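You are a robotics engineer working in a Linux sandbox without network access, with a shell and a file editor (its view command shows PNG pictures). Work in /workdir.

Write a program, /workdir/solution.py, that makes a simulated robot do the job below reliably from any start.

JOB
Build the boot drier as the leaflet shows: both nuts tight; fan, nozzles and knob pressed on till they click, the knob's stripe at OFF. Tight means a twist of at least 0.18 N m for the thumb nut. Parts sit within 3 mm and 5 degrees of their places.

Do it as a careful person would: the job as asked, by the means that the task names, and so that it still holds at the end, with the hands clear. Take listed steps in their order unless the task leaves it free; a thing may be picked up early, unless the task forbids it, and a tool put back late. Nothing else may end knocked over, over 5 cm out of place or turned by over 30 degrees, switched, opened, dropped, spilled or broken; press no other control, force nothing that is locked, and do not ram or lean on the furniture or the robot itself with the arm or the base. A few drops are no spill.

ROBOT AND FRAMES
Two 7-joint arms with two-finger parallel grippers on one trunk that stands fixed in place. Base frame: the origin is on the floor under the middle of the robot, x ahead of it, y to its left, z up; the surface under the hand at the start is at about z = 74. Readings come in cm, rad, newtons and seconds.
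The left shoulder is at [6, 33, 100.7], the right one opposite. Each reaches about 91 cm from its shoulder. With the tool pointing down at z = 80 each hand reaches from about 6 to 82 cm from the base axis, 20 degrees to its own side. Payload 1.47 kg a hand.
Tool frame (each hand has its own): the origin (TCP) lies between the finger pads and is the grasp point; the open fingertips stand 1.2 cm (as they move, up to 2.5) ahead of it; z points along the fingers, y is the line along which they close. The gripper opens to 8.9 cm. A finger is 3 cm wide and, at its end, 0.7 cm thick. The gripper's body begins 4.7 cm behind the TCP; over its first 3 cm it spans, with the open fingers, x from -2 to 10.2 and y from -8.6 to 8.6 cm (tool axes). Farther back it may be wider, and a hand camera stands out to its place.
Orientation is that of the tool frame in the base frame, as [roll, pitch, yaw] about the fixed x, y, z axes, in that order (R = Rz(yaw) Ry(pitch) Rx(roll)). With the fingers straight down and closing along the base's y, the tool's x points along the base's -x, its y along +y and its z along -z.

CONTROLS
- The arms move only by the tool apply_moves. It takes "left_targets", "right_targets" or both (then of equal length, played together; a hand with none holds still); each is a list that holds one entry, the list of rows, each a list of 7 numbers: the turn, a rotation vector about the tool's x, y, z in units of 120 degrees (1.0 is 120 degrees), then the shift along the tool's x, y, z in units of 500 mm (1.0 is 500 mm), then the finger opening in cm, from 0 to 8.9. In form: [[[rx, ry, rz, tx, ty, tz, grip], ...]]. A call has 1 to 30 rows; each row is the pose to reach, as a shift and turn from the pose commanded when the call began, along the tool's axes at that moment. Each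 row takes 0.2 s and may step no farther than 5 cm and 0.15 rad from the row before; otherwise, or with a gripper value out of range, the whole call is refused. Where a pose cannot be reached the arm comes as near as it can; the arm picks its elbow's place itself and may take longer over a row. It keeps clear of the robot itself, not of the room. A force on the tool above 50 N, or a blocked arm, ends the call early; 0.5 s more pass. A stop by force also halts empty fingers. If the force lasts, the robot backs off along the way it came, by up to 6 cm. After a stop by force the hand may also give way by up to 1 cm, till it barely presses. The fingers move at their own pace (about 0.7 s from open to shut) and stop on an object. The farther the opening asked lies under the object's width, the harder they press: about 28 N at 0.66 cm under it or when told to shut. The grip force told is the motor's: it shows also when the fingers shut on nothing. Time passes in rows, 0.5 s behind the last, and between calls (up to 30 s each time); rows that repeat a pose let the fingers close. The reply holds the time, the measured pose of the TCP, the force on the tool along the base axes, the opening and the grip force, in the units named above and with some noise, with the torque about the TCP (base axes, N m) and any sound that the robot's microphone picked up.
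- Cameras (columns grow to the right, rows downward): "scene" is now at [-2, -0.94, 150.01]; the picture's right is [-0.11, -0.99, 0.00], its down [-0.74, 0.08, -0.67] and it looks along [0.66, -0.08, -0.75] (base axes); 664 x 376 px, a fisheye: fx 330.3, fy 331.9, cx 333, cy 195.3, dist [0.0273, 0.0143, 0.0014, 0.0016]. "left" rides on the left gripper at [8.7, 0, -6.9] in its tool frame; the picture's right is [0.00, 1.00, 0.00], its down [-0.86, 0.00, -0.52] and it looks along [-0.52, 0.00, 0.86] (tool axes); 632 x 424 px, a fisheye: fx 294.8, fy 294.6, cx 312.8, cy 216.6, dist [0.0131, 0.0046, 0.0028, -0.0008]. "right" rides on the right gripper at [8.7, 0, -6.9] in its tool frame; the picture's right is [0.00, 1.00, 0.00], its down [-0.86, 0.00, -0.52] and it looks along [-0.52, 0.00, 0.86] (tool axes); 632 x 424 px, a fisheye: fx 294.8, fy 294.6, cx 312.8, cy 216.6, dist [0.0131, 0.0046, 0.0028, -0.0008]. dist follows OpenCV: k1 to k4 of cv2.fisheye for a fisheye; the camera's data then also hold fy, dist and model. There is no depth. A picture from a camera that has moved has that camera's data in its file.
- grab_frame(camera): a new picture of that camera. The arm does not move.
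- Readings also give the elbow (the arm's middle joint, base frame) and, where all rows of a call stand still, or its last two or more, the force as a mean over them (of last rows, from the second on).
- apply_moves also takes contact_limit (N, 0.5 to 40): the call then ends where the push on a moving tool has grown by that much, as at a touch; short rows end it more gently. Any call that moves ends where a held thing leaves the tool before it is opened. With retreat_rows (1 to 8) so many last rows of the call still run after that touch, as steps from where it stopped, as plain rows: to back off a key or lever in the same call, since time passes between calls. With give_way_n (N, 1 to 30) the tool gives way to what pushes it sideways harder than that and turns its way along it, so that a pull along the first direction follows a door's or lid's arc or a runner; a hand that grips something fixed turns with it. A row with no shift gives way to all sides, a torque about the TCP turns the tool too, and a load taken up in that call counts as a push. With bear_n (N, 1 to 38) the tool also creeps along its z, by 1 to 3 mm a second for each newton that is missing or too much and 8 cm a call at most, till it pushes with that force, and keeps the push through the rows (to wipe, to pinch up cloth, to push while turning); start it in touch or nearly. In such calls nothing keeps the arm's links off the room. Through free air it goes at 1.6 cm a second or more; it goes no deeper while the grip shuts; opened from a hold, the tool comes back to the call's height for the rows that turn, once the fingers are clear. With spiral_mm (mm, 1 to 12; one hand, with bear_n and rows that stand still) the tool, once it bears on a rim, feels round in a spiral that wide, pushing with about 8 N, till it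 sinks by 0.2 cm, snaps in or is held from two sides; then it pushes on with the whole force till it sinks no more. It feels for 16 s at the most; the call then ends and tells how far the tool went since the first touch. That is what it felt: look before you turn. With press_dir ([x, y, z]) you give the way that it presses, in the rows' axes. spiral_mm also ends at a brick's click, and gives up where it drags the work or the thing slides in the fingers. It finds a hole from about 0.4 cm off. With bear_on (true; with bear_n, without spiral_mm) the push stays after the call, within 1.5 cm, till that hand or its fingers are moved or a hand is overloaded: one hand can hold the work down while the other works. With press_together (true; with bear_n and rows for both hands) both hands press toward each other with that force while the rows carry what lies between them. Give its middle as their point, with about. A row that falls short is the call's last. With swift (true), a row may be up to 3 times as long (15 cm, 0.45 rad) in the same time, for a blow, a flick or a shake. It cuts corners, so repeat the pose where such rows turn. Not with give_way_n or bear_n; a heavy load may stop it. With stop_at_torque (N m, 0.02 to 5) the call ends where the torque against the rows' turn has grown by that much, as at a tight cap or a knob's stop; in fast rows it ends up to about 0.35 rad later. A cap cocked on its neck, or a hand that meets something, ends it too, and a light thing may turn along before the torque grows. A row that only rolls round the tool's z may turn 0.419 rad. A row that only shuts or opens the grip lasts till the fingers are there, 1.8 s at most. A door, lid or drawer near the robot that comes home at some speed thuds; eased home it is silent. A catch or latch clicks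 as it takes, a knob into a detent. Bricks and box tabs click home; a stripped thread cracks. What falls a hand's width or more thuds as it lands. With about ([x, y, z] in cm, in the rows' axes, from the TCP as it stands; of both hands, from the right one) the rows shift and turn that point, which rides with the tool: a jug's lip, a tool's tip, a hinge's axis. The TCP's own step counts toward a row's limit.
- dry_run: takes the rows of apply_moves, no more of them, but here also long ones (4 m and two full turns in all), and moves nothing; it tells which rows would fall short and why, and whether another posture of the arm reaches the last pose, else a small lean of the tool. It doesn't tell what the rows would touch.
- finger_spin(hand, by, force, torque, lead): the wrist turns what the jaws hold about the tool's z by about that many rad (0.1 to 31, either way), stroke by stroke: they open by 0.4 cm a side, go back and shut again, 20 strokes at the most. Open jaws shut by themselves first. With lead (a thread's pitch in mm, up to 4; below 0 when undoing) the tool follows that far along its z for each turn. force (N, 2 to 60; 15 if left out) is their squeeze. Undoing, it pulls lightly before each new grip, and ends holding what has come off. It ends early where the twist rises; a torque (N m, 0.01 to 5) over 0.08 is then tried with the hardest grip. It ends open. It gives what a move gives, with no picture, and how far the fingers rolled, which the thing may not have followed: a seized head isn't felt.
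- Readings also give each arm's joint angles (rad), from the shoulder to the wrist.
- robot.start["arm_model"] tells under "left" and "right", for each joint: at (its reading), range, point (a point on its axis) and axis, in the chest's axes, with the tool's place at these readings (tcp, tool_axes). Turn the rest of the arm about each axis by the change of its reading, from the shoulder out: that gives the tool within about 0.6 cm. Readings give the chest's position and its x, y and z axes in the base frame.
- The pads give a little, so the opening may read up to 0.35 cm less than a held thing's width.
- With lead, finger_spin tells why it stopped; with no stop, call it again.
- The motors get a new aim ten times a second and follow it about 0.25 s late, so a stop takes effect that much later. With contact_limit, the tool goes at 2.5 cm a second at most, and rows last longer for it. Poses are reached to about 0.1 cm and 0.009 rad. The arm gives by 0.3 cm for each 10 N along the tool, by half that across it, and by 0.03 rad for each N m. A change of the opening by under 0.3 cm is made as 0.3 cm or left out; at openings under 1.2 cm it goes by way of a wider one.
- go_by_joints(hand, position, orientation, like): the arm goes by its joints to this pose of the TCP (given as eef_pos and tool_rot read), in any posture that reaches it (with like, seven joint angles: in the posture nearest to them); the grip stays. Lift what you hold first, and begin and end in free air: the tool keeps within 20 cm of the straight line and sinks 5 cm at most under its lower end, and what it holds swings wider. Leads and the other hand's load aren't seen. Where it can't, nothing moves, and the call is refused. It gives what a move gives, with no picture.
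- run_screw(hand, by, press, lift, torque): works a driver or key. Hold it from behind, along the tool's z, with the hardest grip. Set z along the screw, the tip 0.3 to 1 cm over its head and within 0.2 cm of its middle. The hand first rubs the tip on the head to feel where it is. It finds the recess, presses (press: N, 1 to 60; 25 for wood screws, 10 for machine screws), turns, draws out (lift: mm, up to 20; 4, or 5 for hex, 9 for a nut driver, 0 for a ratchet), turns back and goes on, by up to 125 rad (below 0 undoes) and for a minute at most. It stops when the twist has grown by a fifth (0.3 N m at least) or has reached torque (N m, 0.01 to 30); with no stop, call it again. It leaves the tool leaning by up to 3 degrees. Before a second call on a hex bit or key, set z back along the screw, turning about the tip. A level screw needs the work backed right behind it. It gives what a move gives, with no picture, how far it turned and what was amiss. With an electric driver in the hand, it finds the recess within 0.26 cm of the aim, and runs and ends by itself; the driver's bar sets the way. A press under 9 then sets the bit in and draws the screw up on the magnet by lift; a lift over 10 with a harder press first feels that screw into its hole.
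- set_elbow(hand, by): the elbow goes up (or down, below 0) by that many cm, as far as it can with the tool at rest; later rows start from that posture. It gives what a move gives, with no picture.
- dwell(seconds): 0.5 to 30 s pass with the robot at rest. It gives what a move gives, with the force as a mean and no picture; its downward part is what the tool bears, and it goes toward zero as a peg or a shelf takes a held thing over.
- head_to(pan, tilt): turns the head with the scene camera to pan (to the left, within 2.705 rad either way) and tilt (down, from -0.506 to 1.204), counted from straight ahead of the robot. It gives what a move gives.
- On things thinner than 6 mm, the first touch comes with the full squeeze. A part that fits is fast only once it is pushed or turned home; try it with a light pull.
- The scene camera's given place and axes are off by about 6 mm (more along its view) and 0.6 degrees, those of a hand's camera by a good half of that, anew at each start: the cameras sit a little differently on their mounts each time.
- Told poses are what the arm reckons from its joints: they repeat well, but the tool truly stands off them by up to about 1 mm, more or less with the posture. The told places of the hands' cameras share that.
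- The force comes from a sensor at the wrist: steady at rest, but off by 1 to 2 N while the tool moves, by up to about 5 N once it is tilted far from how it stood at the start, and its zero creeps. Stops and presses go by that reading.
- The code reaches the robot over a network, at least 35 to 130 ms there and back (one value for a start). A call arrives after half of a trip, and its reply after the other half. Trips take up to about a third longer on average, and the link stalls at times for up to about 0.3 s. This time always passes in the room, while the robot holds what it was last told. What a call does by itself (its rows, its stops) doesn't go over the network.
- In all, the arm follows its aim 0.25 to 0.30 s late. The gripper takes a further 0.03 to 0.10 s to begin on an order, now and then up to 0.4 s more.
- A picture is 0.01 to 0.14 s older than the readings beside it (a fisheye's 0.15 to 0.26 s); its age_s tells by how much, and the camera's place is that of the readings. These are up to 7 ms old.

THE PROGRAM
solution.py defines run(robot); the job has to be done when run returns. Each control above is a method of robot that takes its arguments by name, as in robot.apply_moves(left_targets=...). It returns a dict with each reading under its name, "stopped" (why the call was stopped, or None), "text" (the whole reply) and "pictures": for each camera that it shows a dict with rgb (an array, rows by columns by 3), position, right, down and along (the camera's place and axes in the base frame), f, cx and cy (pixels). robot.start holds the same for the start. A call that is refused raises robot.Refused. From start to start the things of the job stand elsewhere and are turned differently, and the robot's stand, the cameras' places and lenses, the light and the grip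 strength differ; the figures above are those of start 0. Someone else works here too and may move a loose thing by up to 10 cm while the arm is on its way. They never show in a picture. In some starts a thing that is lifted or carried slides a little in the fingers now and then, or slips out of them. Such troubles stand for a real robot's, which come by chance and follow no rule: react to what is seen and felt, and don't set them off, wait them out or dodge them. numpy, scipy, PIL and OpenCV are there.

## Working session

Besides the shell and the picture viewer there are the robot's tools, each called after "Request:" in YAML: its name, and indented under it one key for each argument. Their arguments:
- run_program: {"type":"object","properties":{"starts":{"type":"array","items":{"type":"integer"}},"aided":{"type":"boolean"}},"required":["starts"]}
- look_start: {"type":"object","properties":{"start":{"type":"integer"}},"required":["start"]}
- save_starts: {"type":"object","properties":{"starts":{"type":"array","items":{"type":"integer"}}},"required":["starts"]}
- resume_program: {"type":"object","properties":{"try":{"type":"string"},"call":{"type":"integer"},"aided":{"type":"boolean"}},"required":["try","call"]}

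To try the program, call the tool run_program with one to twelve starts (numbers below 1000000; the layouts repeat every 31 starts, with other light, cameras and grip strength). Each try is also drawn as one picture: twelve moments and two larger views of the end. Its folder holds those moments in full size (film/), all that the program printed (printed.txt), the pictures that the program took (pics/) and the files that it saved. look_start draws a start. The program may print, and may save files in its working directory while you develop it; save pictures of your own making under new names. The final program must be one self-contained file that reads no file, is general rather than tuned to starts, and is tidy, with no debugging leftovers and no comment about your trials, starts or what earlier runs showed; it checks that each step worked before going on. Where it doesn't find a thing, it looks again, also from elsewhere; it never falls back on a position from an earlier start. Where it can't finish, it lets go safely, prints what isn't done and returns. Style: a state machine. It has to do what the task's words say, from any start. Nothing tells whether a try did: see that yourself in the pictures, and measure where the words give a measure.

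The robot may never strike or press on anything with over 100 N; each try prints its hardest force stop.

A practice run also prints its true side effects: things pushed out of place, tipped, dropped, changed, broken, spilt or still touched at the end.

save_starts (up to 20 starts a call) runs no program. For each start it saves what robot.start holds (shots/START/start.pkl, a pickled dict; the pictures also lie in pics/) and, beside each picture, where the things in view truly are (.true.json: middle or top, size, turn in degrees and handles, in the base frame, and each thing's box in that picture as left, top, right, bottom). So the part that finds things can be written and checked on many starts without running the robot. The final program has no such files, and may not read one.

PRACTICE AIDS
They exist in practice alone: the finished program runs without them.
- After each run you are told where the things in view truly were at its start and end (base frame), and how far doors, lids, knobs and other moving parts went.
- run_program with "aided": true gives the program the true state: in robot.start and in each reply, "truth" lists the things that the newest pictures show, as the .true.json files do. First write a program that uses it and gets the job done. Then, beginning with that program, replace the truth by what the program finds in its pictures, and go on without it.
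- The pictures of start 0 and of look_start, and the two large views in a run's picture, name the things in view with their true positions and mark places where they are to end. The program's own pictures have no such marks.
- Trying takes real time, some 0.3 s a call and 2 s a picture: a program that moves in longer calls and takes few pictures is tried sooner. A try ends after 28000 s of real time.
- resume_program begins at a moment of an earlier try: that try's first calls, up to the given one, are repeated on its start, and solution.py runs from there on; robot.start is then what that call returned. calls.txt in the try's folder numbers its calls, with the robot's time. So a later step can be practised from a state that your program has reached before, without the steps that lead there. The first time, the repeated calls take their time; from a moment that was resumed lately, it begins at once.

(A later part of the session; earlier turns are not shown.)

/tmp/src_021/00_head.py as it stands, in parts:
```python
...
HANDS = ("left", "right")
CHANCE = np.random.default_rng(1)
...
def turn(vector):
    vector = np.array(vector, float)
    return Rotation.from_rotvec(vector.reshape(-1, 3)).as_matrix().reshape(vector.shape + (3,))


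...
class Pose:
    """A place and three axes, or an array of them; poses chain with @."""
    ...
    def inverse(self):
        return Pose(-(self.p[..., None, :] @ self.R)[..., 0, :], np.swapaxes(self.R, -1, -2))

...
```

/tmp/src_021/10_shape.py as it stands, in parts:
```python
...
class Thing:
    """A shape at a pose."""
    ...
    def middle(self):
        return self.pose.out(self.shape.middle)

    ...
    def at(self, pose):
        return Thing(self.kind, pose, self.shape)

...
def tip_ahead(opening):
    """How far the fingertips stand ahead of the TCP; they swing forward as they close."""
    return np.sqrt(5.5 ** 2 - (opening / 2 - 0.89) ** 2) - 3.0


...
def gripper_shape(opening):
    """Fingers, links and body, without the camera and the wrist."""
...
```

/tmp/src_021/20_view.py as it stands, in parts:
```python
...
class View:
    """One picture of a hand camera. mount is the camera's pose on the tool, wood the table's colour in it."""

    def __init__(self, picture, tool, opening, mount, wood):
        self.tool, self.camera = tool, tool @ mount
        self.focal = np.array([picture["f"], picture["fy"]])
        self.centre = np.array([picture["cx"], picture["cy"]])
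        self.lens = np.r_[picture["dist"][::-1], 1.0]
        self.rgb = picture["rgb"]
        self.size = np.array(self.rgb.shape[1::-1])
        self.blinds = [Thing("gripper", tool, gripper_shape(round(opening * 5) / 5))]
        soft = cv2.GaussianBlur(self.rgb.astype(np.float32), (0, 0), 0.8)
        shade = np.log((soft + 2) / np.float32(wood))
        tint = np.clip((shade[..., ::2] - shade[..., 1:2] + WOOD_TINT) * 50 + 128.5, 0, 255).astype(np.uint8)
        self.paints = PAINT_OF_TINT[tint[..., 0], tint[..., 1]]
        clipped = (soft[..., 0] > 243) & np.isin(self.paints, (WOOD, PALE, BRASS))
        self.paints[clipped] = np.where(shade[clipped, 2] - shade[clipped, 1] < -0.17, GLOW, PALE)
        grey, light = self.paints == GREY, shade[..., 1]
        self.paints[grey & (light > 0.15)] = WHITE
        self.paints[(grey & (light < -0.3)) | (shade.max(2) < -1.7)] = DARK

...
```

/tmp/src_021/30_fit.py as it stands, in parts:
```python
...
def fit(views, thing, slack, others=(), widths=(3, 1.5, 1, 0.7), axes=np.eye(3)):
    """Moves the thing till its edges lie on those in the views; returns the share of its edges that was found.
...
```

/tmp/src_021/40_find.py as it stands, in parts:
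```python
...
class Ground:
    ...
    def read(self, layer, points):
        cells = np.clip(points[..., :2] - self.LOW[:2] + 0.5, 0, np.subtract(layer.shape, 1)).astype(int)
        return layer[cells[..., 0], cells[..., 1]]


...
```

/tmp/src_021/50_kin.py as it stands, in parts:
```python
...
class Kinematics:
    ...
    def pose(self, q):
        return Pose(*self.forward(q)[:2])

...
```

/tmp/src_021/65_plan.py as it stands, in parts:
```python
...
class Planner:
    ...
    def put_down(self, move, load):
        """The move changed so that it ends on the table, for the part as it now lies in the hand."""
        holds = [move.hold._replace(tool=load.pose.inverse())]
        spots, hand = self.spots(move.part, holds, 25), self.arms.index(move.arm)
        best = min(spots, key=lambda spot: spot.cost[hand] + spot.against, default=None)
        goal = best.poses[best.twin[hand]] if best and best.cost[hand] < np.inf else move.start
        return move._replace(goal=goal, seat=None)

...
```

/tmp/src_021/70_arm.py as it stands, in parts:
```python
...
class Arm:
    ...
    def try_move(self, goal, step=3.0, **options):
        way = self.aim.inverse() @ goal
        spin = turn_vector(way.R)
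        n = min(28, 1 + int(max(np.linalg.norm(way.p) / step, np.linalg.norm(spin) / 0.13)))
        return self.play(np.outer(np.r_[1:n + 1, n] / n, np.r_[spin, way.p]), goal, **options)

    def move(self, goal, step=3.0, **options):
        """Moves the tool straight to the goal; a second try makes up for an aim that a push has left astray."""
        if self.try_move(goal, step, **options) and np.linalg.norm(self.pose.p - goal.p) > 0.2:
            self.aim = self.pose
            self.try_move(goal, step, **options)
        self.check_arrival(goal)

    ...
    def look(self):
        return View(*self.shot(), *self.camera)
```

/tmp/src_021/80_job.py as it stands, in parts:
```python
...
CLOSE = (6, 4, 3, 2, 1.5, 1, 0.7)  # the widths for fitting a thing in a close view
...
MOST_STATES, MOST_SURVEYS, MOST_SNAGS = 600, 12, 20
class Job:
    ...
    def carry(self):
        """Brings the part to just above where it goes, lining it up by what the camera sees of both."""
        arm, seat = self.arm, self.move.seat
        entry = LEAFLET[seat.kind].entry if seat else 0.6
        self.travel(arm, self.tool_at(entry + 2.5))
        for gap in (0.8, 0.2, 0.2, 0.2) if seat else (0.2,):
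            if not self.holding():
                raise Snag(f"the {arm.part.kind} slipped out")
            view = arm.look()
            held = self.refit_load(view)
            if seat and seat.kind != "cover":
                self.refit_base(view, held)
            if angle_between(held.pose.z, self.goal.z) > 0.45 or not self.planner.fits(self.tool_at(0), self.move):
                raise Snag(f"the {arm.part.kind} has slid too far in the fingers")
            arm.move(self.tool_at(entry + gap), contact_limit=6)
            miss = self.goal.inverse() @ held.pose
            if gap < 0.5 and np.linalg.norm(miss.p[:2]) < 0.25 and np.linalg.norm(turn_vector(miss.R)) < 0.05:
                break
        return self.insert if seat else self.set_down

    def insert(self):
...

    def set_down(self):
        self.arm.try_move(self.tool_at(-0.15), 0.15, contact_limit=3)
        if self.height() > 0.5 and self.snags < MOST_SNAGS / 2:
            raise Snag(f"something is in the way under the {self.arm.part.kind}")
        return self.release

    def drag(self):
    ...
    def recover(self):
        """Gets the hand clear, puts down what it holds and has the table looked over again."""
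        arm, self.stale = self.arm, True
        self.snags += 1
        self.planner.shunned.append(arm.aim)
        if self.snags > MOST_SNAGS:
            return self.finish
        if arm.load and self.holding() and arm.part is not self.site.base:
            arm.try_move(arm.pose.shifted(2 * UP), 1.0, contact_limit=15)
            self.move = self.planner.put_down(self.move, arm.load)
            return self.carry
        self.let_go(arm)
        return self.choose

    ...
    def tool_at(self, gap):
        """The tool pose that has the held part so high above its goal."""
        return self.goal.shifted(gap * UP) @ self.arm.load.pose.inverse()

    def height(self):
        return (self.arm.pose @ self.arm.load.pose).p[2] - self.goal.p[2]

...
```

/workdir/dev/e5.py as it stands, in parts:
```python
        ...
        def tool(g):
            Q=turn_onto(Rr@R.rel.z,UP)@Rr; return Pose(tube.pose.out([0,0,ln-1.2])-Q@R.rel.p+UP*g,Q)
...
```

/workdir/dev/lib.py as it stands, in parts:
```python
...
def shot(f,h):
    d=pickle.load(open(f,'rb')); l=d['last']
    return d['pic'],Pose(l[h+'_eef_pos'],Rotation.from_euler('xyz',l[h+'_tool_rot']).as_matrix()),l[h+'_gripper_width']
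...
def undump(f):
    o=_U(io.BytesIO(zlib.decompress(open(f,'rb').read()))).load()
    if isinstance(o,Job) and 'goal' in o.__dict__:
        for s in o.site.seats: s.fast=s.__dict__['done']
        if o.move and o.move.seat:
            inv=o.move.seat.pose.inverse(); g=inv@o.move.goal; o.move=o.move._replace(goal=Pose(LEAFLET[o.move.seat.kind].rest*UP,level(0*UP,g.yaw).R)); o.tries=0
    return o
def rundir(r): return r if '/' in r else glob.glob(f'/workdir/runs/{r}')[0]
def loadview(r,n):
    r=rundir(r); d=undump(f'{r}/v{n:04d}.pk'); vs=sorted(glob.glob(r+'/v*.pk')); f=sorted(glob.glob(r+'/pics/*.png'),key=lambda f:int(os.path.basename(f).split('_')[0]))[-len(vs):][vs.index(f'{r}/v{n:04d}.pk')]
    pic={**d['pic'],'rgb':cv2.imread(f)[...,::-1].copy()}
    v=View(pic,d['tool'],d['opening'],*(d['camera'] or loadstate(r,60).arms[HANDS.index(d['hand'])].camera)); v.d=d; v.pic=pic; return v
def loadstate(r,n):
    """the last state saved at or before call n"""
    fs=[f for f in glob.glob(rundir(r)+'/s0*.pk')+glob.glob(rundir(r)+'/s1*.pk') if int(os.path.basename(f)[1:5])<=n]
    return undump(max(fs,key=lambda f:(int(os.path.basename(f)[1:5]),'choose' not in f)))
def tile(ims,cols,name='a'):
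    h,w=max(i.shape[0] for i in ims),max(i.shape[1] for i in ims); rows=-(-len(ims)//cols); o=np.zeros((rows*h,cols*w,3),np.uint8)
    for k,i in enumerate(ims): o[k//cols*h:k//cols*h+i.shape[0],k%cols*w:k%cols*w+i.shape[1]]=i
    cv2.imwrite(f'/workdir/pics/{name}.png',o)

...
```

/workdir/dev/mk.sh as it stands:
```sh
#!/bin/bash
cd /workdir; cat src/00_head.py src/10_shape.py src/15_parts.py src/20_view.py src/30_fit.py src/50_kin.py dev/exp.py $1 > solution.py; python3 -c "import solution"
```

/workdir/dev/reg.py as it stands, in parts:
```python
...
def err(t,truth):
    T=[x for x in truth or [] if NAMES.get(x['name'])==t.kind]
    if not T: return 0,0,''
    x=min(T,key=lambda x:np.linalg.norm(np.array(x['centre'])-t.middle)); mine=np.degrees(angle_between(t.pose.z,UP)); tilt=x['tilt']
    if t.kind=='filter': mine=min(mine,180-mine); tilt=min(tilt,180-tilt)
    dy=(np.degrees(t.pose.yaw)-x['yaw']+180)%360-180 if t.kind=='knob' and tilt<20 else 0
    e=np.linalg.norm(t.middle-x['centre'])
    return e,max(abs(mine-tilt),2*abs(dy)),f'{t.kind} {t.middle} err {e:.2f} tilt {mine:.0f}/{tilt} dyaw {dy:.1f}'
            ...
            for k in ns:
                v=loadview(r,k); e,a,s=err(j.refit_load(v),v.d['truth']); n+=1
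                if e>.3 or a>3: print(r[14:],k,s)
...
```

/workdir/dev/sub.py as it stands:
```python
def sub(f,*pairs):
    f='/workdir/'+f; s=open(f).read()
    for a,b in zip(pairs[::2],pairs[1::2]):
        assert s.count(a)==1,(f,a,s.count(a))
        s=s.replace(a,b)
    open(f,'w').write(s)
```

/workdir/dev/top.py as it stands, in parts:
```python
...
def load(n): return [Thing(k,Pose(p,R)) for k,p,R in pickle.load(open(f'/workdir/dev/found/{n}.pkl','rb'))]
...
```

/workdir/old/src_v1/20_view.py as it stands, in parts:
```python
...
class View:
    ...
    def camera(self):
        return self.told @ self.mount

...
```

```bash
cd /workdir; cat > /tmp/b.py <<'EOF'
exec(open('/workdir/dev/lib.py').read())
exec(open('/workdir/dev/reg.py').read().split("mode=")[0].split("read())\n")[1])
cases=[c for c in pickle.load(open('/tmp/cases.pk','rb')) if c[0]==sys.argv[1]]
half=int(sys.argv[2])
for kind,r,f,ns in cases[half::2]:
    j=undump(f); load=j.arm.load; v=loadview(r,ns[0]); axes=v.tool.R; out=''
    for shrink in (0,0.2):
        v.blinds=[Thing('gripper',v.tool,gripper_shape(round(v.d['opening']*5)/5-shrink))]
        held=load.at(v.tool@load.pose); pinch=Pose((0,0,tip_ahead(j.move.hold.width)-0.7)); before=held.pose
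        s0=fit([v],held,[0.08,0.04,0.08,0.003,0.01,0.003],(),CLOSE[1:],axes); e0=err(held,v.d['truth'])[:2]; res=[]
        for x,z,swing in CHANCE.normal(size=(30,3))*np.tile([(0.6,0.6,0),(0.6,0.6,0.2)],(15,1)):
            slid=load.at(v.tool@pinch@Pose((x,0,z),turn([0,swing,0]))@pinch.inverse()@load.pose)
            s=fit([v],slid,[0.5,0.04,0.5,0.003,0.2 if swing else 0.01,0.003],(),CLOSE,axes)
            s-=0.03*np.linalg.norm(slid.pose.p-before.p)+0.12*np.linalg.norm(slid.pose.R-before.R); res.append((s,*err(slid,v.d['truth'])[:2]))
        good=max([a[0] for a in res if a[1]<.3 and a[2]<2.5],default=0); bad=max([a for a in res if not(a[1]<.3 and a[2]<2.5)],default=(0,0,0))
        out+=' | nom %.2f (e %.2f %3.0f) good %.2f bad %.2f (e %.2f %3.0f) margin %5.2f'%(s0,*e0,good,*bad,bad[0]-max(s0,good))
    print(r[14:],ns[0],load.middle.round(1),out,flush=True)
EOF
(python3 /tmp/b.py filter 0 > /tmp/f0.txt & python3 /tmp/b.py filter 1 > /tmp/f1.txt; wait); cat /tmp/f0.txt /tmp/f1.txt | sed 's/_start/ /' | awk '{print $0}' | sort -t'[' -k2 | cut -c1-200
```

```text
019 8 154 [ 0.4 -0.   2.5]  | nom 0.21 (e 0.55  18) good 0.00 bad 0.44 (e 0.27   3) margin  0.23 | nom 0.21 (e 0.55  18) good 0.10 bad 0.44 (e 0.48   5) margin  0.23
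019 18 144 [ 0.6 -0.   2.3]  | nom 0.77 (e 0.07   0) good 0.77 bad 0.56 (e 0.47   1) margin -0.22 | nom 0.77 (e 0.07   0) good 0.78 bad 0.55 (e 0.36   0) margin -0.22
019 18 138 [ 0.6 -0.   2.6]  | nom 0.22 (e 0.22   6) good 0.78 bad 0.60 (e 0.58   6) margin -0.19 | nom 0.26 (e 0.22   6) good 0.78 bad 0.62 (e 0.60   6) margin -0.16
019 18 126 [ 0.6 -0.   2.8]  | nom 0.24 (e 0.32   4) good 0.71 bad 0.41 (e 0.31   2) margin -0.30 | nom 0.26 (e 0.32   5) good 0.72 bad 0.46 (e 0.55   6) margin -0.25
019 18 114 [ 0.6 -0.   2.9]  | nom 0.81 (e 0.16   0) good 0.81 bad 0.36 (e 0.66   7) margin -0.45 | nom 0.80 (e 0.16   0) good 0.80 bad 0.73 (e 0.31   2) margin -0.08
019 8 134 [ 0.7 -0.   2.9]  | nom 0.47 (e 0.31   0) good 0.58 bad 0.34 (e 0.52   6) margin -0.24 | nom 0.46 (e 0.31   0) good 0.57 bad 0.36 (e 0.38   3) margin -0.21
019 8 207 [ 0.7 -0.   2.9]  | nom 0.58 (e 0.05   0) good 0.58 bad 0.39 (e 0.35   3) margin -0.20 | nom 0.57 (e 0.05   0) good 0.57 bad 0.41 (e 1.46   0) margin -0.16
019 18 415 [ 0.7 -0.   2.9]  | nom 0.78 (e 0.11   0) good 0.78 bad 0.41 (e 0.82   6) margin -0.37 | nom 0.78 (e 0.11   0) good 0.78 bad 0.29 (e 0.60   6) margin -0.49
018 27 125 [ 0.7 -0.   2.9]  | nom 0.80 (e 0.12   0) good 0.80 bad 0.39 (e 0.47   5) margin -0.42 | nom 0.79 (e 0.12   0) good 0.80 bad 0.35 (e 0.43   8) margin -0.44
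019 13 105 [ 3.  -0.   3.9]  | nom 0.50 (e 0.10   0) good 0.52 bad 0.48 (e 0.31   0) margin -0.04 | nom 0.51 (e 0.10   0) good 0.52 bad 0.51 (e 0.32   0) margin -0.01
020 26 90 [ 3.1 -0.   3.9]  | nom 0.55 (e 0.04   0) good 0.55 bad 0.50 (e 0.39   2) margin -0.05 | nom 0.55 (e 0.04   0) good 0.55 bad 0.47 (e 1.11   0) margin -0.08
019 18 92 [ 3.1 -0.1  6.4]  | nom 0.70 (e 0.12   0) good 0.75 bad 0.64 (e 0.40   0) margin -0.11 | nom 0.70 (e 0.12   0) good 0.75 bad 0.53 (e 1.22   0) margin -0.22
018 27 103 [ 3.2 -0.   6.4]  | nom 0.76 (e 0.19   0) good 0.77 bad 0.51 (e 1.33   0) margin -0.25 | nom 0.76 (e 0.19   0) good 0.77 bad 0.52 (e 1.33   0) margin -0.25
018 8 137 [ 3.2 -0.   6.8]  | nom 0.71 (e 0.11   0) good 0.72 bad 0.49 (e 1.10   0) margin -0.23 | nom 0.71 (e 0.11   0) good 0.72 bad 0.49 (e 1.10   0) margin -0.23
019 8 112 [ 3.2 -0.   6.8]  | nom 0.75 (e 0.09   0) good 0.75 bad 0.53 (e 1.14   0) margin -0.22 | nom 0.75 (e 0.09   0) good 0.75 bad 0.54 (e 1.14   0) margin -0.22
020 22 101 [ 3.5 -0.   3.1]  | nom 0.47 (e 0.07   0) good 0.49 bad 0.47 (e 0.45   1) margin -0.02 | nom 0.47 (e 0.07   0) good 0.48 bad 0.46 (e 0.40   1) margin -0.01
019 18 73 [ 3.5 -0.   3.1]  | nom 0.50 (e 0.03   1) good 0.51 bad 0.47 (e 0.53   1) margin -0.04 | nom 0.49 (e 0.03   1) good 0.50 bad 0.47 (e 0.31   0) margin -0.03
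020 18 143 [ 3.5 -0.   3.1]  | nom 0.50 (e 0.08   0) good 0.51 bad 0.48 (e 0.34   0) margin -0.02 | nom 0.50 (e 0.08   0) good 0.50 bad 0.45 (e 0.68   2) margin -0.05
019 6 186 [ 3.5 -0.   3.1]  | nom 0.61 (e 0.13   0) good 0.62 bad 0.61 (e 0.33   1) margin -0.01 | nom 0.61 (e 0.13   0) good 0.61 bad 0.60 (e 0.33   1) margin -0.01
016 17 70 [ 3.5 -0.   3.1]  | nom 0.63 (e 0.06   0) good 0.65 bad 0.64 (e 0.33   1) margin -0.01 | nom 0.63 (e 0.06   0) good 0.65 bad 0.63 (e 0.32   1) margin -0.02
020 25 92 [-0.6  0.   2.9]  | nom 0.53 (e 0.04   0) good 0.54 bad 0.51 (e 0.46   6) margin -0.02 | nom 0.55 (e 0.04   0) good 0.55 bad 0.52 (e 0.45   5) margin -0.03
016 9 86 [-0.6  0.   2.9]  | nom 0.56 (e 0.04   0) good 0.58 bad 0.57 (e 0.22   3) margin -0.01 | nom 0.59 (e 0.04   0) good 0.59 bad 0.55 (e 0.35   5) margin -0.04
016 12 70 [-0.6 -0.   2.9]  | nom 0.54 (e 0.15   0) good 0.55 bad 0.53 (e 0.22   4) margin -0.03 | nom 0.55 (e 0.15   0) good 0.55 bad 0.54 (e 0.21   3) margin -0.02
019 10 101 [-0.6 -0.   2.9]  | nom 0.58 (e 0.11   0) good 0.58 bad 0.56 (e 0.22   3) margin -0.01 | nom 0.58 (e 0.10   0) good 0.58 bad 0.55 (e 0.31   4) margin -0.03
020 30 92 [-0.7  0.   2.9]  | nom 0.55 (e 0.44   1) good 0.57 bad 0.55 (e 0.45   3) margin -0.01 | nom 0.57 (e 0.45   1) good 0.59 bad 0.57 (e 0.31   2) margin -0.02
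016 12 87 [-0.7 -0.   2.9]  | nom 0.58 (e 0.09   0) good 0.57 bad 0.56 (e 0.30   2) margin -0.02 | nom 0.59 (e 0.09   0) good 0.59 bad 0.58 (e 0.15   3) margin -0.01
020 30 99 [-0.8 -0.   3. ]  | nom 0.57 (e 0.29   1) good 0.57 bad 0.55 (e 0.31   2) margin -0.02 | nom 0.59 (e 0.29   1) good 0.59 bad 0.56 (e 0.45   3) margin -0.03
020 30 106 [-0.8 -0.   3.1]  | nom 0.59 (e 0.28   2) good 0.58 bad 0.56 (e 0.49   2) margin -0.03 | nom 0.60 (e 0.28   2) good 0.60 bad 0.54 (e 0.39   4) margin -0.06
019 16 170 [-0.9  0.   2.6]  | nom 0.52 (e 0.37   1) good 0.59 bad 0.59 (e 0.31   1) margin  0.00 | nom 0.52 (e 0.37   1) good 0.59 bad 0.59 (e 0.33   1) margin  0.00
019 28 109 [-0.9  0.   2.7]  | nom 0.49 (e 0.44   0) good 0.53 bad 0.51 (e 0.35   0) margin -0.02 | nom 0.49 (e 0.44   0) good 0.53 bad 0.51 (e 0.32   1) margin -0.02
020 0 139 [-0.9  0.   2.7]  | nom 0.54 (e 0.28   0) good 0.55 bad 0.55 (e 0.15   3) margin -0.01 | nom 0.54 (e 0.28   0) good 0.55 bad 0.55 (e 0.16   3) margin -0.00
019 3 131 [-0.9  0.   2.7]  | nom 0.56 (e 0.05   0) good 0.57 bad 0.55 (e 0.20   3) margin -0.02 | nom 0.57 (e 0.05   0) good 0.57 bad 0.53 (e 0.48   6) margin -0.04
019 15 159 [-0.9  0.   2.7]  | nom 0.56 (e 0.12   0) good 0.57 bad 0.55 (e 0.14   4) margin -0.02 | nom 0.56 (e 0.12   0) good 0.57 bad 0.56 (e 0.23   3) margin -0.02
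020 18 188 [-0.9 -0.   2.7]  | nom 0.55 (e 0.19   0) good 0.55 bad 0.53 (e 0.39   3) margin -0.02 | nom 0.55 (e 0.19   0) good 0.55 bad 0.53 (e 0.33   3) margin -0.02
018 3 128 [-0.9 -0.   2.7]  | nom 0.57 (e 0.12   0) good 0.57 bad 0.56 (e 0.22   3) margin -0.01 | nom 0.57 (e 0.12   0) good 0.57 bad 0.56 (e 0.23   3) margin -0.01
020 30 72 [-3.4  0.   3.1]  | nom 0.60 (e 0.03   0) good 0.60 bad 0.56 (e 0.34   1) margin -0.05 | nom 0.65 (e 0.03   0) good 0.67 bad 0.40 (e 1.05   6) margin -0.26
020 24 168 [-3.4  0.   3.1]  | nom 0.69 (e 0.07   0) good 0.69 bad 0.58 (e 0.31   0) margin -0.11 | nom 0.79 (e 0.09   0) good 0.79 bad 0.19 (e 1.84  24) margin -0.60
019 6 171 [-3.4 -0.   3.1]  | nom 0.71 (e 0.11   0) good 0.71 bad 0.70 (e 0.30   1) margin -0.01 | nom 0.78 (e 0.11   0) good 0.78 bad 0.75 (e 0.34   1) margin -0.03
018 27 86 [-3.4 -0.1  3.1]  | nom 0.59 (e 0.11   0) good 0.60 bad 0.60 (e 0.31   1) margin  0.00 | nom 0.65 (e 0.08   0) good 0.65 bad 0.53 (e 0.59   5) margin -0.12
018 15 148 [-3.5  0.   3. ]  | nom 0.64 (e 0.12   0) good 0.64 bad 0.58 (e 0.38   3) margin -0.06 | nom 0.70 (e 0.10   0) good 0.70 bad 0.55 (e 0.48   5) margin -0.15
019 28 71 [-3.5  0.   3.1]  | nom 0.29 (e 1.37   0) good 0.59 bad 0.49 (e 0.61   5) margin -0.10 | nom 0.33 (e 1.38   0) good 0.65 bad 0.56 (e 0.77   6) margin -0.09
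020 0 98 [-3.5  0.   3.1]  | nom 0.59 (e 0.04   0) good 0.60 bad 0.55 (e 0.60   6) margin -0.06 | nom 0.66 (e 0.05   0) good 0.67 bad 0.45 (e 0.87  10) margin -0.22
018 3 91 [-3.5  0.   3.1]  | nom 0.61 (e 0.04   0) good 0.73 bad 0.62 (e 0.30   1) margin -0.12 | nom 0.68 (e 0.03   0) good 0.68 bad 0.66 (e 0.32   1) margin -0.03
018 0 115 [-3.5  0.   3.1]  | nom 0.61 (e 0.08   0) good 0.62 bad 0.55 (e 0.31   3) margin -0.07 | nom 0.68 (e 0.03   0) good 0.69 bad 0.55 (e 0.79   7) margin -0.13
020 13 94 [-3.5  0.   3.1]  | nom 0.61 (e 0.08   1) good 0.62 bad 0.63 (e 0.56   5) margin  0.01 | nom 0.65 (e 0.09   1) good 0.68 bad 0.55 (e 0.37   2) margin -0.12
018 20 138 [-3.5  0.   3.1]  | nom 0.66 (e 0.08   1) good 0.67 bad 0.36 (e 1.18   7) margin -0.30 | nom 0.69 (e 0.10   1) good 0.69 bad 0.14 (e 2.43   4) margin -0.55
018 29 94 [-3.5  0.   3.1]  | nom 0.68 (e 0.10   0) good 0.68 bad 0.52 (e 0.76   7) margin -0.16 | nom 0.73 (e 0.10   0) good 0.73 bad 0.00 (e 0.00   0) margin -0.73
019 11 106 [-3.5  0.1  3.1]  | nom 0.59 (e 0.04   0) good 0.60 bad 0.48 (e 0.07   9) margin -0.13 | nom 0.64 (e 0.05   0) good 0.65 bad 0.64 (e 0.33   2) margin -0.01
019 14 72 [-3.5  0.1  3.1]  | nom 0.61 (e 0.12   1) good 0.63 bad 0.61 (e 0.33   2) margin -0.01 | nom 0.66 (e 0.11   1) good 0.68 bad 0.67 (e 0.31   2) margin -0.02
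018 8 119 [-3.5  0.1  3.1]  | nom 0.68 (e 0.12   0) good 0.69 bad 0.68 (e 0.30   0) margin -0.01 | nom 0.68 (e 0.12   0) good 0.70 bad 0.69 (e 0.35   0) margin -0.01
016 5 73 [-3.5  0.1  3.1]  | nom 0.74 (e 0.05   0) good 0.75 bad 0.69 (e 0.27   3) margin -0.05 | nom 0.78 (e 0.05   0) good 0.77 bad 0.49 (e 0.67   7) margin -0.28
020 21 92 [-3.5  0.1  3.1]  | nom 0.76 (e 0.04   0) good 0.75 bad 0.00 (e 0.00   0) margin -0.76 | nom 0.79 (e 0.05   0) good 0.78 bad 0.58 (e 0.52   0) margin -0.21
020 24 134 [-3.5 -0.   3. ]  | nom 0.31 (e 1.44   1) good 0.63 bad 0.50 (e 0.42   0) margin -0.13 | nom 0.33 (e 1.46   0) good 0.66 bad 0.60 (e 0.35   0) margin -0.06
020 1 93 [-3.5 -0.   3. ]  | nom 0.57 (e 0.29   2) good 0.62 bad 0.59 (e 0.14   3) margin -0.04 | nom 0.59 (e 0.30   2) good 0.67 bad 0.63 (e 0.33   3) margin -0.04
018 19 131 [-3.5 -0.   3. ]  | nom 0.61 (e 0.09   0) good 0.63 bad 0.59 (e 0.50   4) margin -0.04 | nom 0.66 (e 0.08   0) good 0.67 bad 0.59 (e 0.12   3) margin -0.08
019 14 87 [-3.5 -0.   3.1]  | nom 0.56 (e 0.05   1) good 0.59 bad 0.58 (e 0.33   2) margin -0.00 | nom 0.63 (e 0.06   0) good 0.65 bad 0.58 (e 0.20   3) margin -0.07
020 25 72 [-3.5 -0.   3.1]  | nom 0.57 (e 0.13   0) good 0.59 bad 0.59 (e 0.37   1) margin  0.00 | nom 0.62 (e 0.10   0) good 0.63 bad 0.63 (e 0.30   1) margin -0.01
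019 3 94 [-3.5 -0.   3.1]  | nom 0.60 (e 0.04   0) good 0.68 bad 0.61 (e 0.30   1) margin -0.07 | nom 0.66 (e 0.05   0) good 0.77 bad 0.57 (e 0.74   5) margin -0.20
019 11 91 [-3.5 -0.   3.1]  | nom 0.61 (e 0.06   1) good 0.63 bad 0.55 (e 0.15   3) margin -0.07 | nom 0.67 (e 0.07   0) good 0.68 bad 0.49 (e 0.43  10) margin -0.19
016 2 70 [-3.5 -0.   3.1]  | nom 0.63 (e 0.12   0) good 0.62 bad 0.56 (e 0.16   3) margin -0.06 | nom 0.70 (e 0.13   0) good 0.70 bad 0.57 (e 0.20   3) margin -0.13
020 7 128 [-3.5 -0.   3.1]  | nom 0.65 (e 0.00   0) good 0.67 bad 0.00 (e 0.00   0) margin -0.67 | nom 0.64 (e 0.00   0) good 0.68 bad 0.00 (e 0.00   0) margin -0.68
018 7 86 [-3.5 -0.   3.1]  | nom 0.67 (e 0.06   0) good 0.70 bad 0.69 (e 0.32   2) margin -0.00 | nom 0.68 (e 0.06   0) good 0.69 bad 0.68 (e 0.36   2) margin -0.01
018 20 123 [-3.5 -0.   3.1]  | nom 0.67 (e 0.13   0) good 0.70 bad 0.32 (e 1.32   5) margin -0.37 | nom 0.75 (e 0.14   0) good 0.73 bad 0.29 (e 1.34   5) margin -0.45
019 8 94 [-3.5 -0.   3.1]  | nom 0.67 (e 0.16   1) good 0.68 bad 0.69 (e 0.35   0) margin  0.01 | nom 0.68 (e 0.15   0) good 0.69 bad 0.70 (e 0.33   0) margin  0.00
016 5 88 [-3.5 -0.   3.1]  | nom 0.70 (e 0.10   0) good 0.72 bad 0.51 (e 0.63   6) margin -0.21 | nom 0.79 (e 0.12   0) good 0.79 bad 0.48 (e 1.33  10) margin -0.31
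020 22 83 [-3.5 -0.   3.1]  | nom 0.72 (e 0.04   0) good 0.73 bad 0.00 (e 0.00   0) margin -0.73 | nom 0.77 (e 0.05   0) good 0.77 bad 0.46 (e 0.75   0) margin -0.31
020 24 148 [-3.5 -0.   4.5]  | nom 0.67 (e 0.12   0) good 0.67 bad 0.50 (e 0.76   8) margin -0.17 | nom 0.71 (e 0.13   0) good 0.72 bad 0.47 (e 0.49   7) margin -0.25
020 24 141 [-3.5 -0.   4.5]  | nom 0.68 (e 0.09   1) good 0.68 bad 0.51 (e 0.31   2) margin -0.16 | nom 0.71 (e 0.09   1) good 0.72 bad 0.47 (e 0.51   7) margin -0.25
019 13 90 [-3.5 -0.1  3. ]  | nom 0.63 (e 0.10   1) good 0.64 bad 0.60 (e 0.30   2) margin -0.03 | nom 0.67 (e 0.08   0) good 0.69 bad 0.56 (e 0.91   6) margin -0.12
019 4 73 [-3.5 -0.1  3. ]  | nom 0.68 (e 0.07   0) good 0.70 bad 0.69 (e 0.30   1) margin -0.01 | nom 0.78 (e 0.06   0) good 0.78 bad 0.64 (e 0.14   3) margin -0.14
016 1 72 [-3.5 -0.1  3.1]  | nom 0.54 (e 0.18   0) good 0.55 bad 0.52 (e 0.27   5) margin -0.04 | nom 0.66 (e 0.20   0) good 0.64 bad 0.63 (e 0.31   0) margin -0.02
020 1 75 [-3.5 -0.1  3.1]  | nom 0.56 (e 0.06   0) good 0.55 bad 0.54 (e 0.33   2) margin -0.02 | nom 0.64 (e 0.07   0) good 0.65 bad 0.50 (e 0.16   8) margin -0.15
019 10 85 [-3.5 -0.1  3.1]  | nom 0.68 (e 0.04   0) good 0.70 bad 0.46 (e 0.47   6) margin -0.24 | nom 0.69 (e 0.04   0) good 0.70 bad 0.43 (e 0.64   6) margin -0.26
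020 7 109 [-3.6  0.   3. ]  | nom 0.66 (e 0.00   0) good 0.70 bad 0.00 (e 0.00   0) margin -0.70 | nom 0.66 (e 0.00   0) good 0.69 bad 0.00 (e 0.00   0) margin -0.69
020 7 95 [-3.6  0.   3. ]  | nom 0.66 (e 0.00   0) good 0.70 bad 0.00 (e 0.00   0) margin -0.70 | nom 0.66 (e 0.00   0) good 0.70 bad 0.00 (e 0.00   0) margin -0.70
020 7 102 [-3.6  0.   3. ]  | nom 0.67 (e 0.00   0) good 0.70 bad 0.00 (e 0.00   0) margin -0.70 | nom 0.66 (e 0.00   0) good 0.70 bad 0.00 (e 0.00   0) margin -0.70
016 9 70 [-3.6  0.1  3.1]  | nom 0.62 (e 0.10   1) good 0.63 bad 0.58 (e 0.23   3) margin -0.06 | nom 0.70 (e 0.11   0) good 0.70 bad 0.59 (e 0.60   5) margin -0.12
016 2 86 [-3.6 -0.   3. ]  | nom 0.63 (e 0.04   0) good 0.63 bad 0.56 (e 0.39   1) margin -0.07 | nom 0.68 (e 0.05   0) good 0.69 bad 0.56 (e 0.72   6) margin -0.13
019 15 80 [-3.6 -0.   3.1]  | nom 0.60 (e 0.12   0) good 0.61 bad 0.62 (e 0.36   1) margin  0.01 | nom 0.65 (e 0.12   0) good 0.66 bad 0.54 (e 0.36   3) margin -0.12
019 4 88 [-3.6 -0.   3.1]  | nom 0.68 (e 0.07   0) good 0.69 bad 0.52 (e 0.77   7) margin -0.18 | nom 0.78 (e 0.08   0) good 0.78 bad 0.54 (e 0.64   6) margin -0.24
018 0 132 [-3.8 -0.   5. ]  | nom 0.53 (e 0.08   0) good 0.53 bad 0.42 (e 1.07   0) margin -0.11 | nom 0.53 (e 0.08   0) good 0.53 bad 0.40 (e 0.70   0) margin -0.14
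019 28 89 [-3.9  0.   5.2]  | nom 0.55 (e 0.07   0) good 0.55 bad 0.35 (e 2.72   0) margin -0.20 | nom 0.54 (e 0.07   0) good 0.54 bad 0.40 (e 0.71   0) margin -0.14
020 18 164 [-3.9 -0.   4.9]  | nom 0.44 (e 0.18   0) good 0.45 bad 0.41 (e 2.95   0) margin -0.04 | nom 0.45 (e 0.18   0) good 0.45 bad 0.45 (e 1.36   0) margin  0.00
018 3 107 [-3.9 -0.   5.3]  | nom 0.15 (e 1.11   0) good 0.57 bad 0.46 (e 2.30   0) margin -0.11 | nom 0.15 (e 1.11   0) good 0.57 bad 0.35 (e 1.56   0) margin -0.22
019 3 111 [-3.9 -0.   5.3]  | nom 0.58 (e 0.13   0) good 0.59 bad 0.37 (e 2.56   0) margin -0.22 | nom 0.58 (e 0.14   0) good 0.58 bad 0.37 (e 2.57   0) margin -0.21
020 0 118 [-3.9 -0.1  5. ]  | nom 0.51 (e 0.08   0) good 0.52 bad 0.39 (e 1.04   0) margin -0.12 | nom 0.51 (e 0.08   0) good 0.52 bad 0.41 (e 2.33   0) margin -0.11
019 15 138 [-4.3 -0.   3.7]  | nom 0.65 (e 0.12   0) good 0.66 bad 0.48 (e 0.60   0) margin -0.18 | nom 0.65 (e 0.13   0) good 0.66 bad 0.43 (e 1.38   0) margin -0.22
019 16 151 [-4.4  0.   3.4]  | nom 0.63 (e 0.11   1) good 0.63 bad 0.41 (e 1.44   1) margin -0.22 | nom 0.63 (e 0.12   1) good 0.63 bad 0.45 (e 0.71   1) margin -0.18
019 18 394 [-4.4  0.   3.7]  | nom 0.66 (e 0.16   0) good 0.66 bad 0.44 (e 1.33   0) margin -0.22 | nom 0.66 (e 0.16   0) good 0.66 bad 0.44 (e 1.28   0) margin -0.22
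019 18 375 [-4.9 -0.   0.7]  | nom 0.67 (e 0.17   0) good 0.69 bad 0.68 (e 0.32   0) margin -0.01 | nom 0.67 (e 0.18   0) good 0.69 bad 0.68 (e 0.30   0) margin -0.01
019 8 158 [0.3 0.  1.8]  | nom 0.49 (e 0.18   3) good 0.49 bad 0.49 (e 0.18   3) margin -0.00 | nom 0.49 (e 0.18   3) good 0.48 bad 0.49 (e 0.23   3) margin  0.00
016 1 150 [0.6 0.  2.9]  | nom 0.78 (e 0.17   0) good 0.77 bad 0.40 (e 0.75   6) margin -0.38 | nom 0.76 (e 0.17   0) good 0.76 bad 0.29 (e 0.85   5) margin -0.48
018 0 154 [0.6 0.  2.9]  | nom 0.81 (e 0.06   0) good 0.81 bad 0.45 (e 0.80   7) margin -0.35 | nom 0.80 (e 0.06   0) good 0.80 bad 0.31 (e 1.15  13) margin -0.48
020 13 112 [3.  0.  3.9]  | nom 0.51 (e 0.04   0) good 0.52 bad 0.49 (e 0.44   3) margin -0.02 | nom 0.51 (e 0.04   0) good 0.52 bad 0.50 (e 0.37   0) margin -0.02
016 17 85 [3.  0.  3.9]  | nom 0.56 (e 0.12   2) good 0.55 bad 0.50 (e 0.34   2) margin -0.05 | nom 0.55 (e 0.12   2) good 0.55 bad 0.50 (e 0.35   2) margin -0.05
016 1 128 [3.2 0.  6.4]  | nom 0.76 (e 0.13   0) good 0.77 bad 0.52 (e 1.32   0) margin -0.25 | nom 0.76 (e 0.13   0) good 0.76 bad 0.35 (e 1.22   1) margin -0.42
019 16 134 [3.4 0.  3.1]  | nom 0.46 (e 0.04   0) good 0.46 bad 0.44 (e 0.45   2) margin -0.02 | nom 0.46 (e 0.04   0) good 0.46 bad 0.44 (e 0.33   1) margin -0.02
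019 18 209 [3.4 0.  3.1]  | nom 0.52 (e 0.07   0) good 0.52 bad 0.45 (e 0.67   3) margin -0.07 | nom 0.52 (e 0.07   0) good 0.52 bad 0.48 (e 0.55   2) margin -0.04
018 29 109 [3.4 0.  3.1]  | nom 0.59 (e 0.09   0) good 0.61 bad 0.59 (e 0.41   1) margin -0.02 | nom 0.59 (e 0.09   0) good 0.60 bad 0.59 (e 0.32   1) margin -0.01
019 18 220 [3.4 0.  3.2]  | nom 0.12 (e 0.98  13) good 0.41 bad 0.48 (e 0.38   1) margin  0.06 | nom 0.12 (e 0.98  13) good 0.48 bad 0.47 (e 0.38   1) margin -0.01
020 23 90 [3.5 0.  3.1]  | nom 0.41 (e 0.03   0) good 0.42 bad 0.41 (e 0.45   2) margin -0.02 | nom 0.41 (e 0.03   0) good 0.42 bad 0.40 (e 0.39   1) margin -0.02
020 23 72 [3.5 0.  3.1]  | nom 0.41 (e 0.09   1) good 0.42 bad 0.42 (e 0.35   2) margin  0.00 | nom 0.40 (e 0.09   1) good 0.42 bad 0.41 (e 0.37   2) margin -0.00
018 19 116 [3.5 0.  3.1]  | nom 0.50 (e 0.17   0) good 0.50 bad 0.49 (e 0.31   1) margin -0.01 | nom 0.49 (e 0.17   0) good 0.50 bad 0.49 (e 0.42   1) margin -0.01
018 7 101 [3.5 0.  3.1]  | nom 0.62 (e 0.05   0) good 0.62 bad 0.62 (e 0.34   2) margin -0.01 | nom 0.62 (e 0.05   0) good 0.62 bad 0.57 (e 0.14   3) margin -0.05
020 21 74 [3.5 0.1 3.1]  | nom 0.57 (e 0.24   2) good 0.66 bad 0.65 (e 0.43   3) margin -0.01 | nom 0.56 (e 0.23   2) good 0.66 bad 0.65 (e 0.45   2) margin -0.01
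020 26 70 [3.6 0.  3.1]  | nom 0.49 (e 0.14   0) good 0.50 bad 0.47 (e 0.54   2) margin -0.02 | nom 0.48 (e 0.14   0) good 0.49 bad 0.48 (e 0.37   1) margin -0.02
018 18 159 [3.6 0.1 3.1]  | nom 0.49 (e 0.11   0) good 0.50 bad 0.48 (e 0.37   1) margin -0.02 | nom 0.49 (e 0.11   0) good 0.49 bad 0.48 (e 0.33   0) margin -0.01
019 18 232 [3.9 0.  2. ]  | nom 0.54 (e 0.46   1) good 0.54 bad 0.54 (e 0.55   1) margin -0.00 | nom 0.54 (e 0.46   1) good 0.50 bad 0.53 (e 0.54   1) margin -0.01
019 18 247 [3.9 0.  2.1]  | nom 0.56 (e 0.44   2) good 0.50 bad 0.56 (e 0.42   2) margin -0.00 | nom 0.56 (e 0.44   2) good 0.55 bad 0.54 (e 0.49   2) margin -0.01
```

```bash
cd /workdir; (python3 dev/reg.py load '02[0]*' > /tmp/reg_old_a.txt & python3 dev/reg.py load '01[89]*' > /tmp/reg_old_b.txt; wait); tail -n 60 /tmp/reg_old_a.txt /tmp/reg_old_b.txt
```

```text
Still running in the background as job /tmp/bash_jobs.1000/aed13206294e (pid 10612).
```

```bash
cd /workdir; cat /tmp/bash_jobs.1000/aed13206294e/stdout
```

```text
==> /tmp/reg_old_a.txt <==
020_start0 141 filter [49.67 -8.28 82.61] err 0.30 tilt 0/0 dyaw 0.0
020_start18 339 long tube [ 63.18 -12.73  92.55] err 0.31 tilt 0/0 dyaw 0.0
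020_start18 488 nozzle [63.23 -3.01 98.66] err 0.32 tilt 0/4 dyaw 0.0
020_start22 534 nozzle [63.76  8.04 99.51] err 0.34 tilt 2/1 dyaw 0.0
020_start22 536 nozzle [63.87  7.93 97.77] err 0.37 tilt 2/1 dyaw 0.0
020_start22 545 nozzle [63.9   7.72 99.52] err 0.33 tilt 2/1 dyaw 0.0
020_start22 547 nozzle [63.93  7.94 98.52] err 0.32 tilt 0/3 dyaw 0.0
020_start24 395 short tube [62.65  5.41 90.06] err 0.37 tilt 0/0 dyaw 0.0
020_start24 397 short tube [62.72  5.65 88.47] err 0.38 tilt 0/0 dyaw 0.0
020_start24 490 nozzle [53.95  5.84 98.04] err 0.50 tilt 9/2 dyaw 0.0
020_start24 492 nozzle [54.15  5.48 98.03] err 0.49 tilt 0/6 dyaw 0.0
020_start30 92 filter [53.27 -9.54 84.22] err 0.44 tilt 0/1 dyaw 0.0
020_start30 94 filter [53.31 -9.53 82.57] err 0.39 tilt 0/1 dyaw 0.0
020_start30 101 filter [53.49 -9.67 82.59] err 0.31 tilt 0/1 dyaw 0.0
020_start30 108 filter [53.25 -9.44 82.59] err 0.30 tilt 0/2 dyaw 0.0
398 cases 469 s

==> /tmp/reg_old_b.txt <==
018_start0 357 nut [49.62  7.61 83.01] err 0.16 tilt 10/0 dyaw 0.0
019_start10 422 nozzle [46.51  4.65 95.04] err 0.30 tilt 0/0 dyaw 0.0
019_start15 359 long tube [68.19 16.59 92.58] err 1.01 tilt 0/0 dyaw 0.0
019_start15 361 long tube [68.05 16.62 90.97] err 1.00 tilt 0/0 dyaw 0.0
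019_start15 369 long tube [68.   16.61 92.65] err 0.97 tilt 1/0 dyaw 0.0
019_start15 371 long tube [68.01 16.6  90.91] err 0.93 tilt 0/1 dyaw 0.0
019_start15 379 long tube [67.93 16.61 92.63] err 0.96 tilt 0/0 dyaw 0.0
019_start15 381 long tube [67.98 16.67 90.97] err 0.91 tilt 0/0 dyaw 0.0
019_start18 220 filter [ 59.58 -13.94  85.42] err 0.49 tilt 12/13 dyaw 0.0
019_start18 222 filter [ 58.54 -14.11  82.57] err 0.44 tilt 0/2 dyaw 0.0
019_start18 232 filter [ 58.36 -14.12  84.27] err 0.46 tilt 0/1 dyaw 0.0
019_start18 234 filter [ 58.46 -13.99  82.58] err 0.46 tilt 0/2 dyaw 0.0
019_start18 247 filter [55.98 41.04 79.46] err 0.44 tilt 0/2 dyaw 0.0
019_start28 109 filter [58.44 -1.05 84.39] err 0.44 tilt 0/0 dyaw 0.0
019_start28 111 filter [58.4  -0.99 82.6 ] err 0.45 tilt 0/0 dyaw 0.0
019_start4 263 long tube [53.03 12.07 92.58] err 0.35 tilt 0/3 dyaw 0.0
019_start6 262 nut [60.78 13.3  84.26] err 0.22 tilt 3/9 dyaw 0.0
674 cases 735 s
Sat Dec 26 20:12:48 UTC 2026
```

```bash
cd /workdir; python3 - <<'EOF'
exec(open('/workdir/dev/sub.py').read())
sub('src/20_view.py','''        self.blinds = [Thing("gripper", tool, gripper_shape(round(opening * 5) / 5))]
''','''        self.blinds = [Thing("gripper", tool, gripper_shape(round(opening * 5 - holding) / 5))]
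''','''    """One picture of a hand camera. mount is the camera's pose on the tool, wood the table's colour in it."""

    def __init__(self, picture, tool, opening, mount, wood):
''','''    """One picture of a hand camera. mount is the camera's pose on the tool, wood the table's colour in it.

    Fingers that hold a part count as a little narrower, since their pads blur the part's edges beside them.
    """

    def __init__(self, picture, tool, opening, mount, wood, holding=False):
''')
sub('src/70_arm.py','''        return View(*self.shot(), *self.camera)''','''        return View(*self.shot(), *self.camera, holding=self.load is not None)''')
sub('src/80_job.py','''        for gap in (0.8, 0.2, 0.2, 0.2) if seat else (0.2,):
''','''        for gap in (0.8, 0.2, 0.2, 0.2):
''','''            arm.move(self.tool_at(entry + gap), contact_limit=6)
''','''            if not seat:
                return self.set_down
            arm.move(self.tool_at(entry + gap), contact_limit=6)
''','''        return self.insert if seat else self.set_down
''','''        return self.insert
''','''    def set_down(self):
        self.arm.try_move(self.tool_at(-0.15), 0.15, contact_limit=3)
        if self.height() > 0.5 and self.snags < MOST_SNAGS / 2:
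''','''    def set_down(self):
        """Lowers the part till it touches. If it does so too soon at one place after another, that is the table."""
        if self.arm.try_move(self.tool_at(0.8), contact_limit=6):
            self.arm.try_move(self.tool_at(-0.15), 0.15, contact_limit=3)
        if self.height() > 0.5 and self.tries < 2:
''','''            self.move = self.planner.put_down(self.move, arm.load)
''','''            self.tries = 0 if self.move.seat else self.tries + 1
            self.move = self.planner.put_down(self.move, arm.load)
''')
sub('dev/lib.py',"""loadstate(r,60).arms[HANDS.index(d['hand'])].camera)); v.d=d""","""loadstate(r,60).arms[HANDS.index(d['hand'])].camera),holding=holding); v.d=d""","def loadview(r,n):","def loadview(r,n,holding=False):")
sub('dev/reg.py',"v=loadview(r,k); e,a,s=err(j.refit_load","v=loadview(r,k,True); e,a,s=err(j.refit_load")
EOF
grep -n "View\|look" dev/hooks.py dev/hooks2.py | head -20
(python3 dev/reg.py load '02[0]*' > /tmp/reg_new_a.txt & python3 dev/reg.py load '01[89]*' > /tmp/reg_new_b.txt; wait); tail -n 60 /tmp/reg_new_a.txt /tmp/reg_new_b.txt
```

```text
Still running in the background as job /tmp/bash_jobs.1000/e40cb0c14ef0 (pid 10693).
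```

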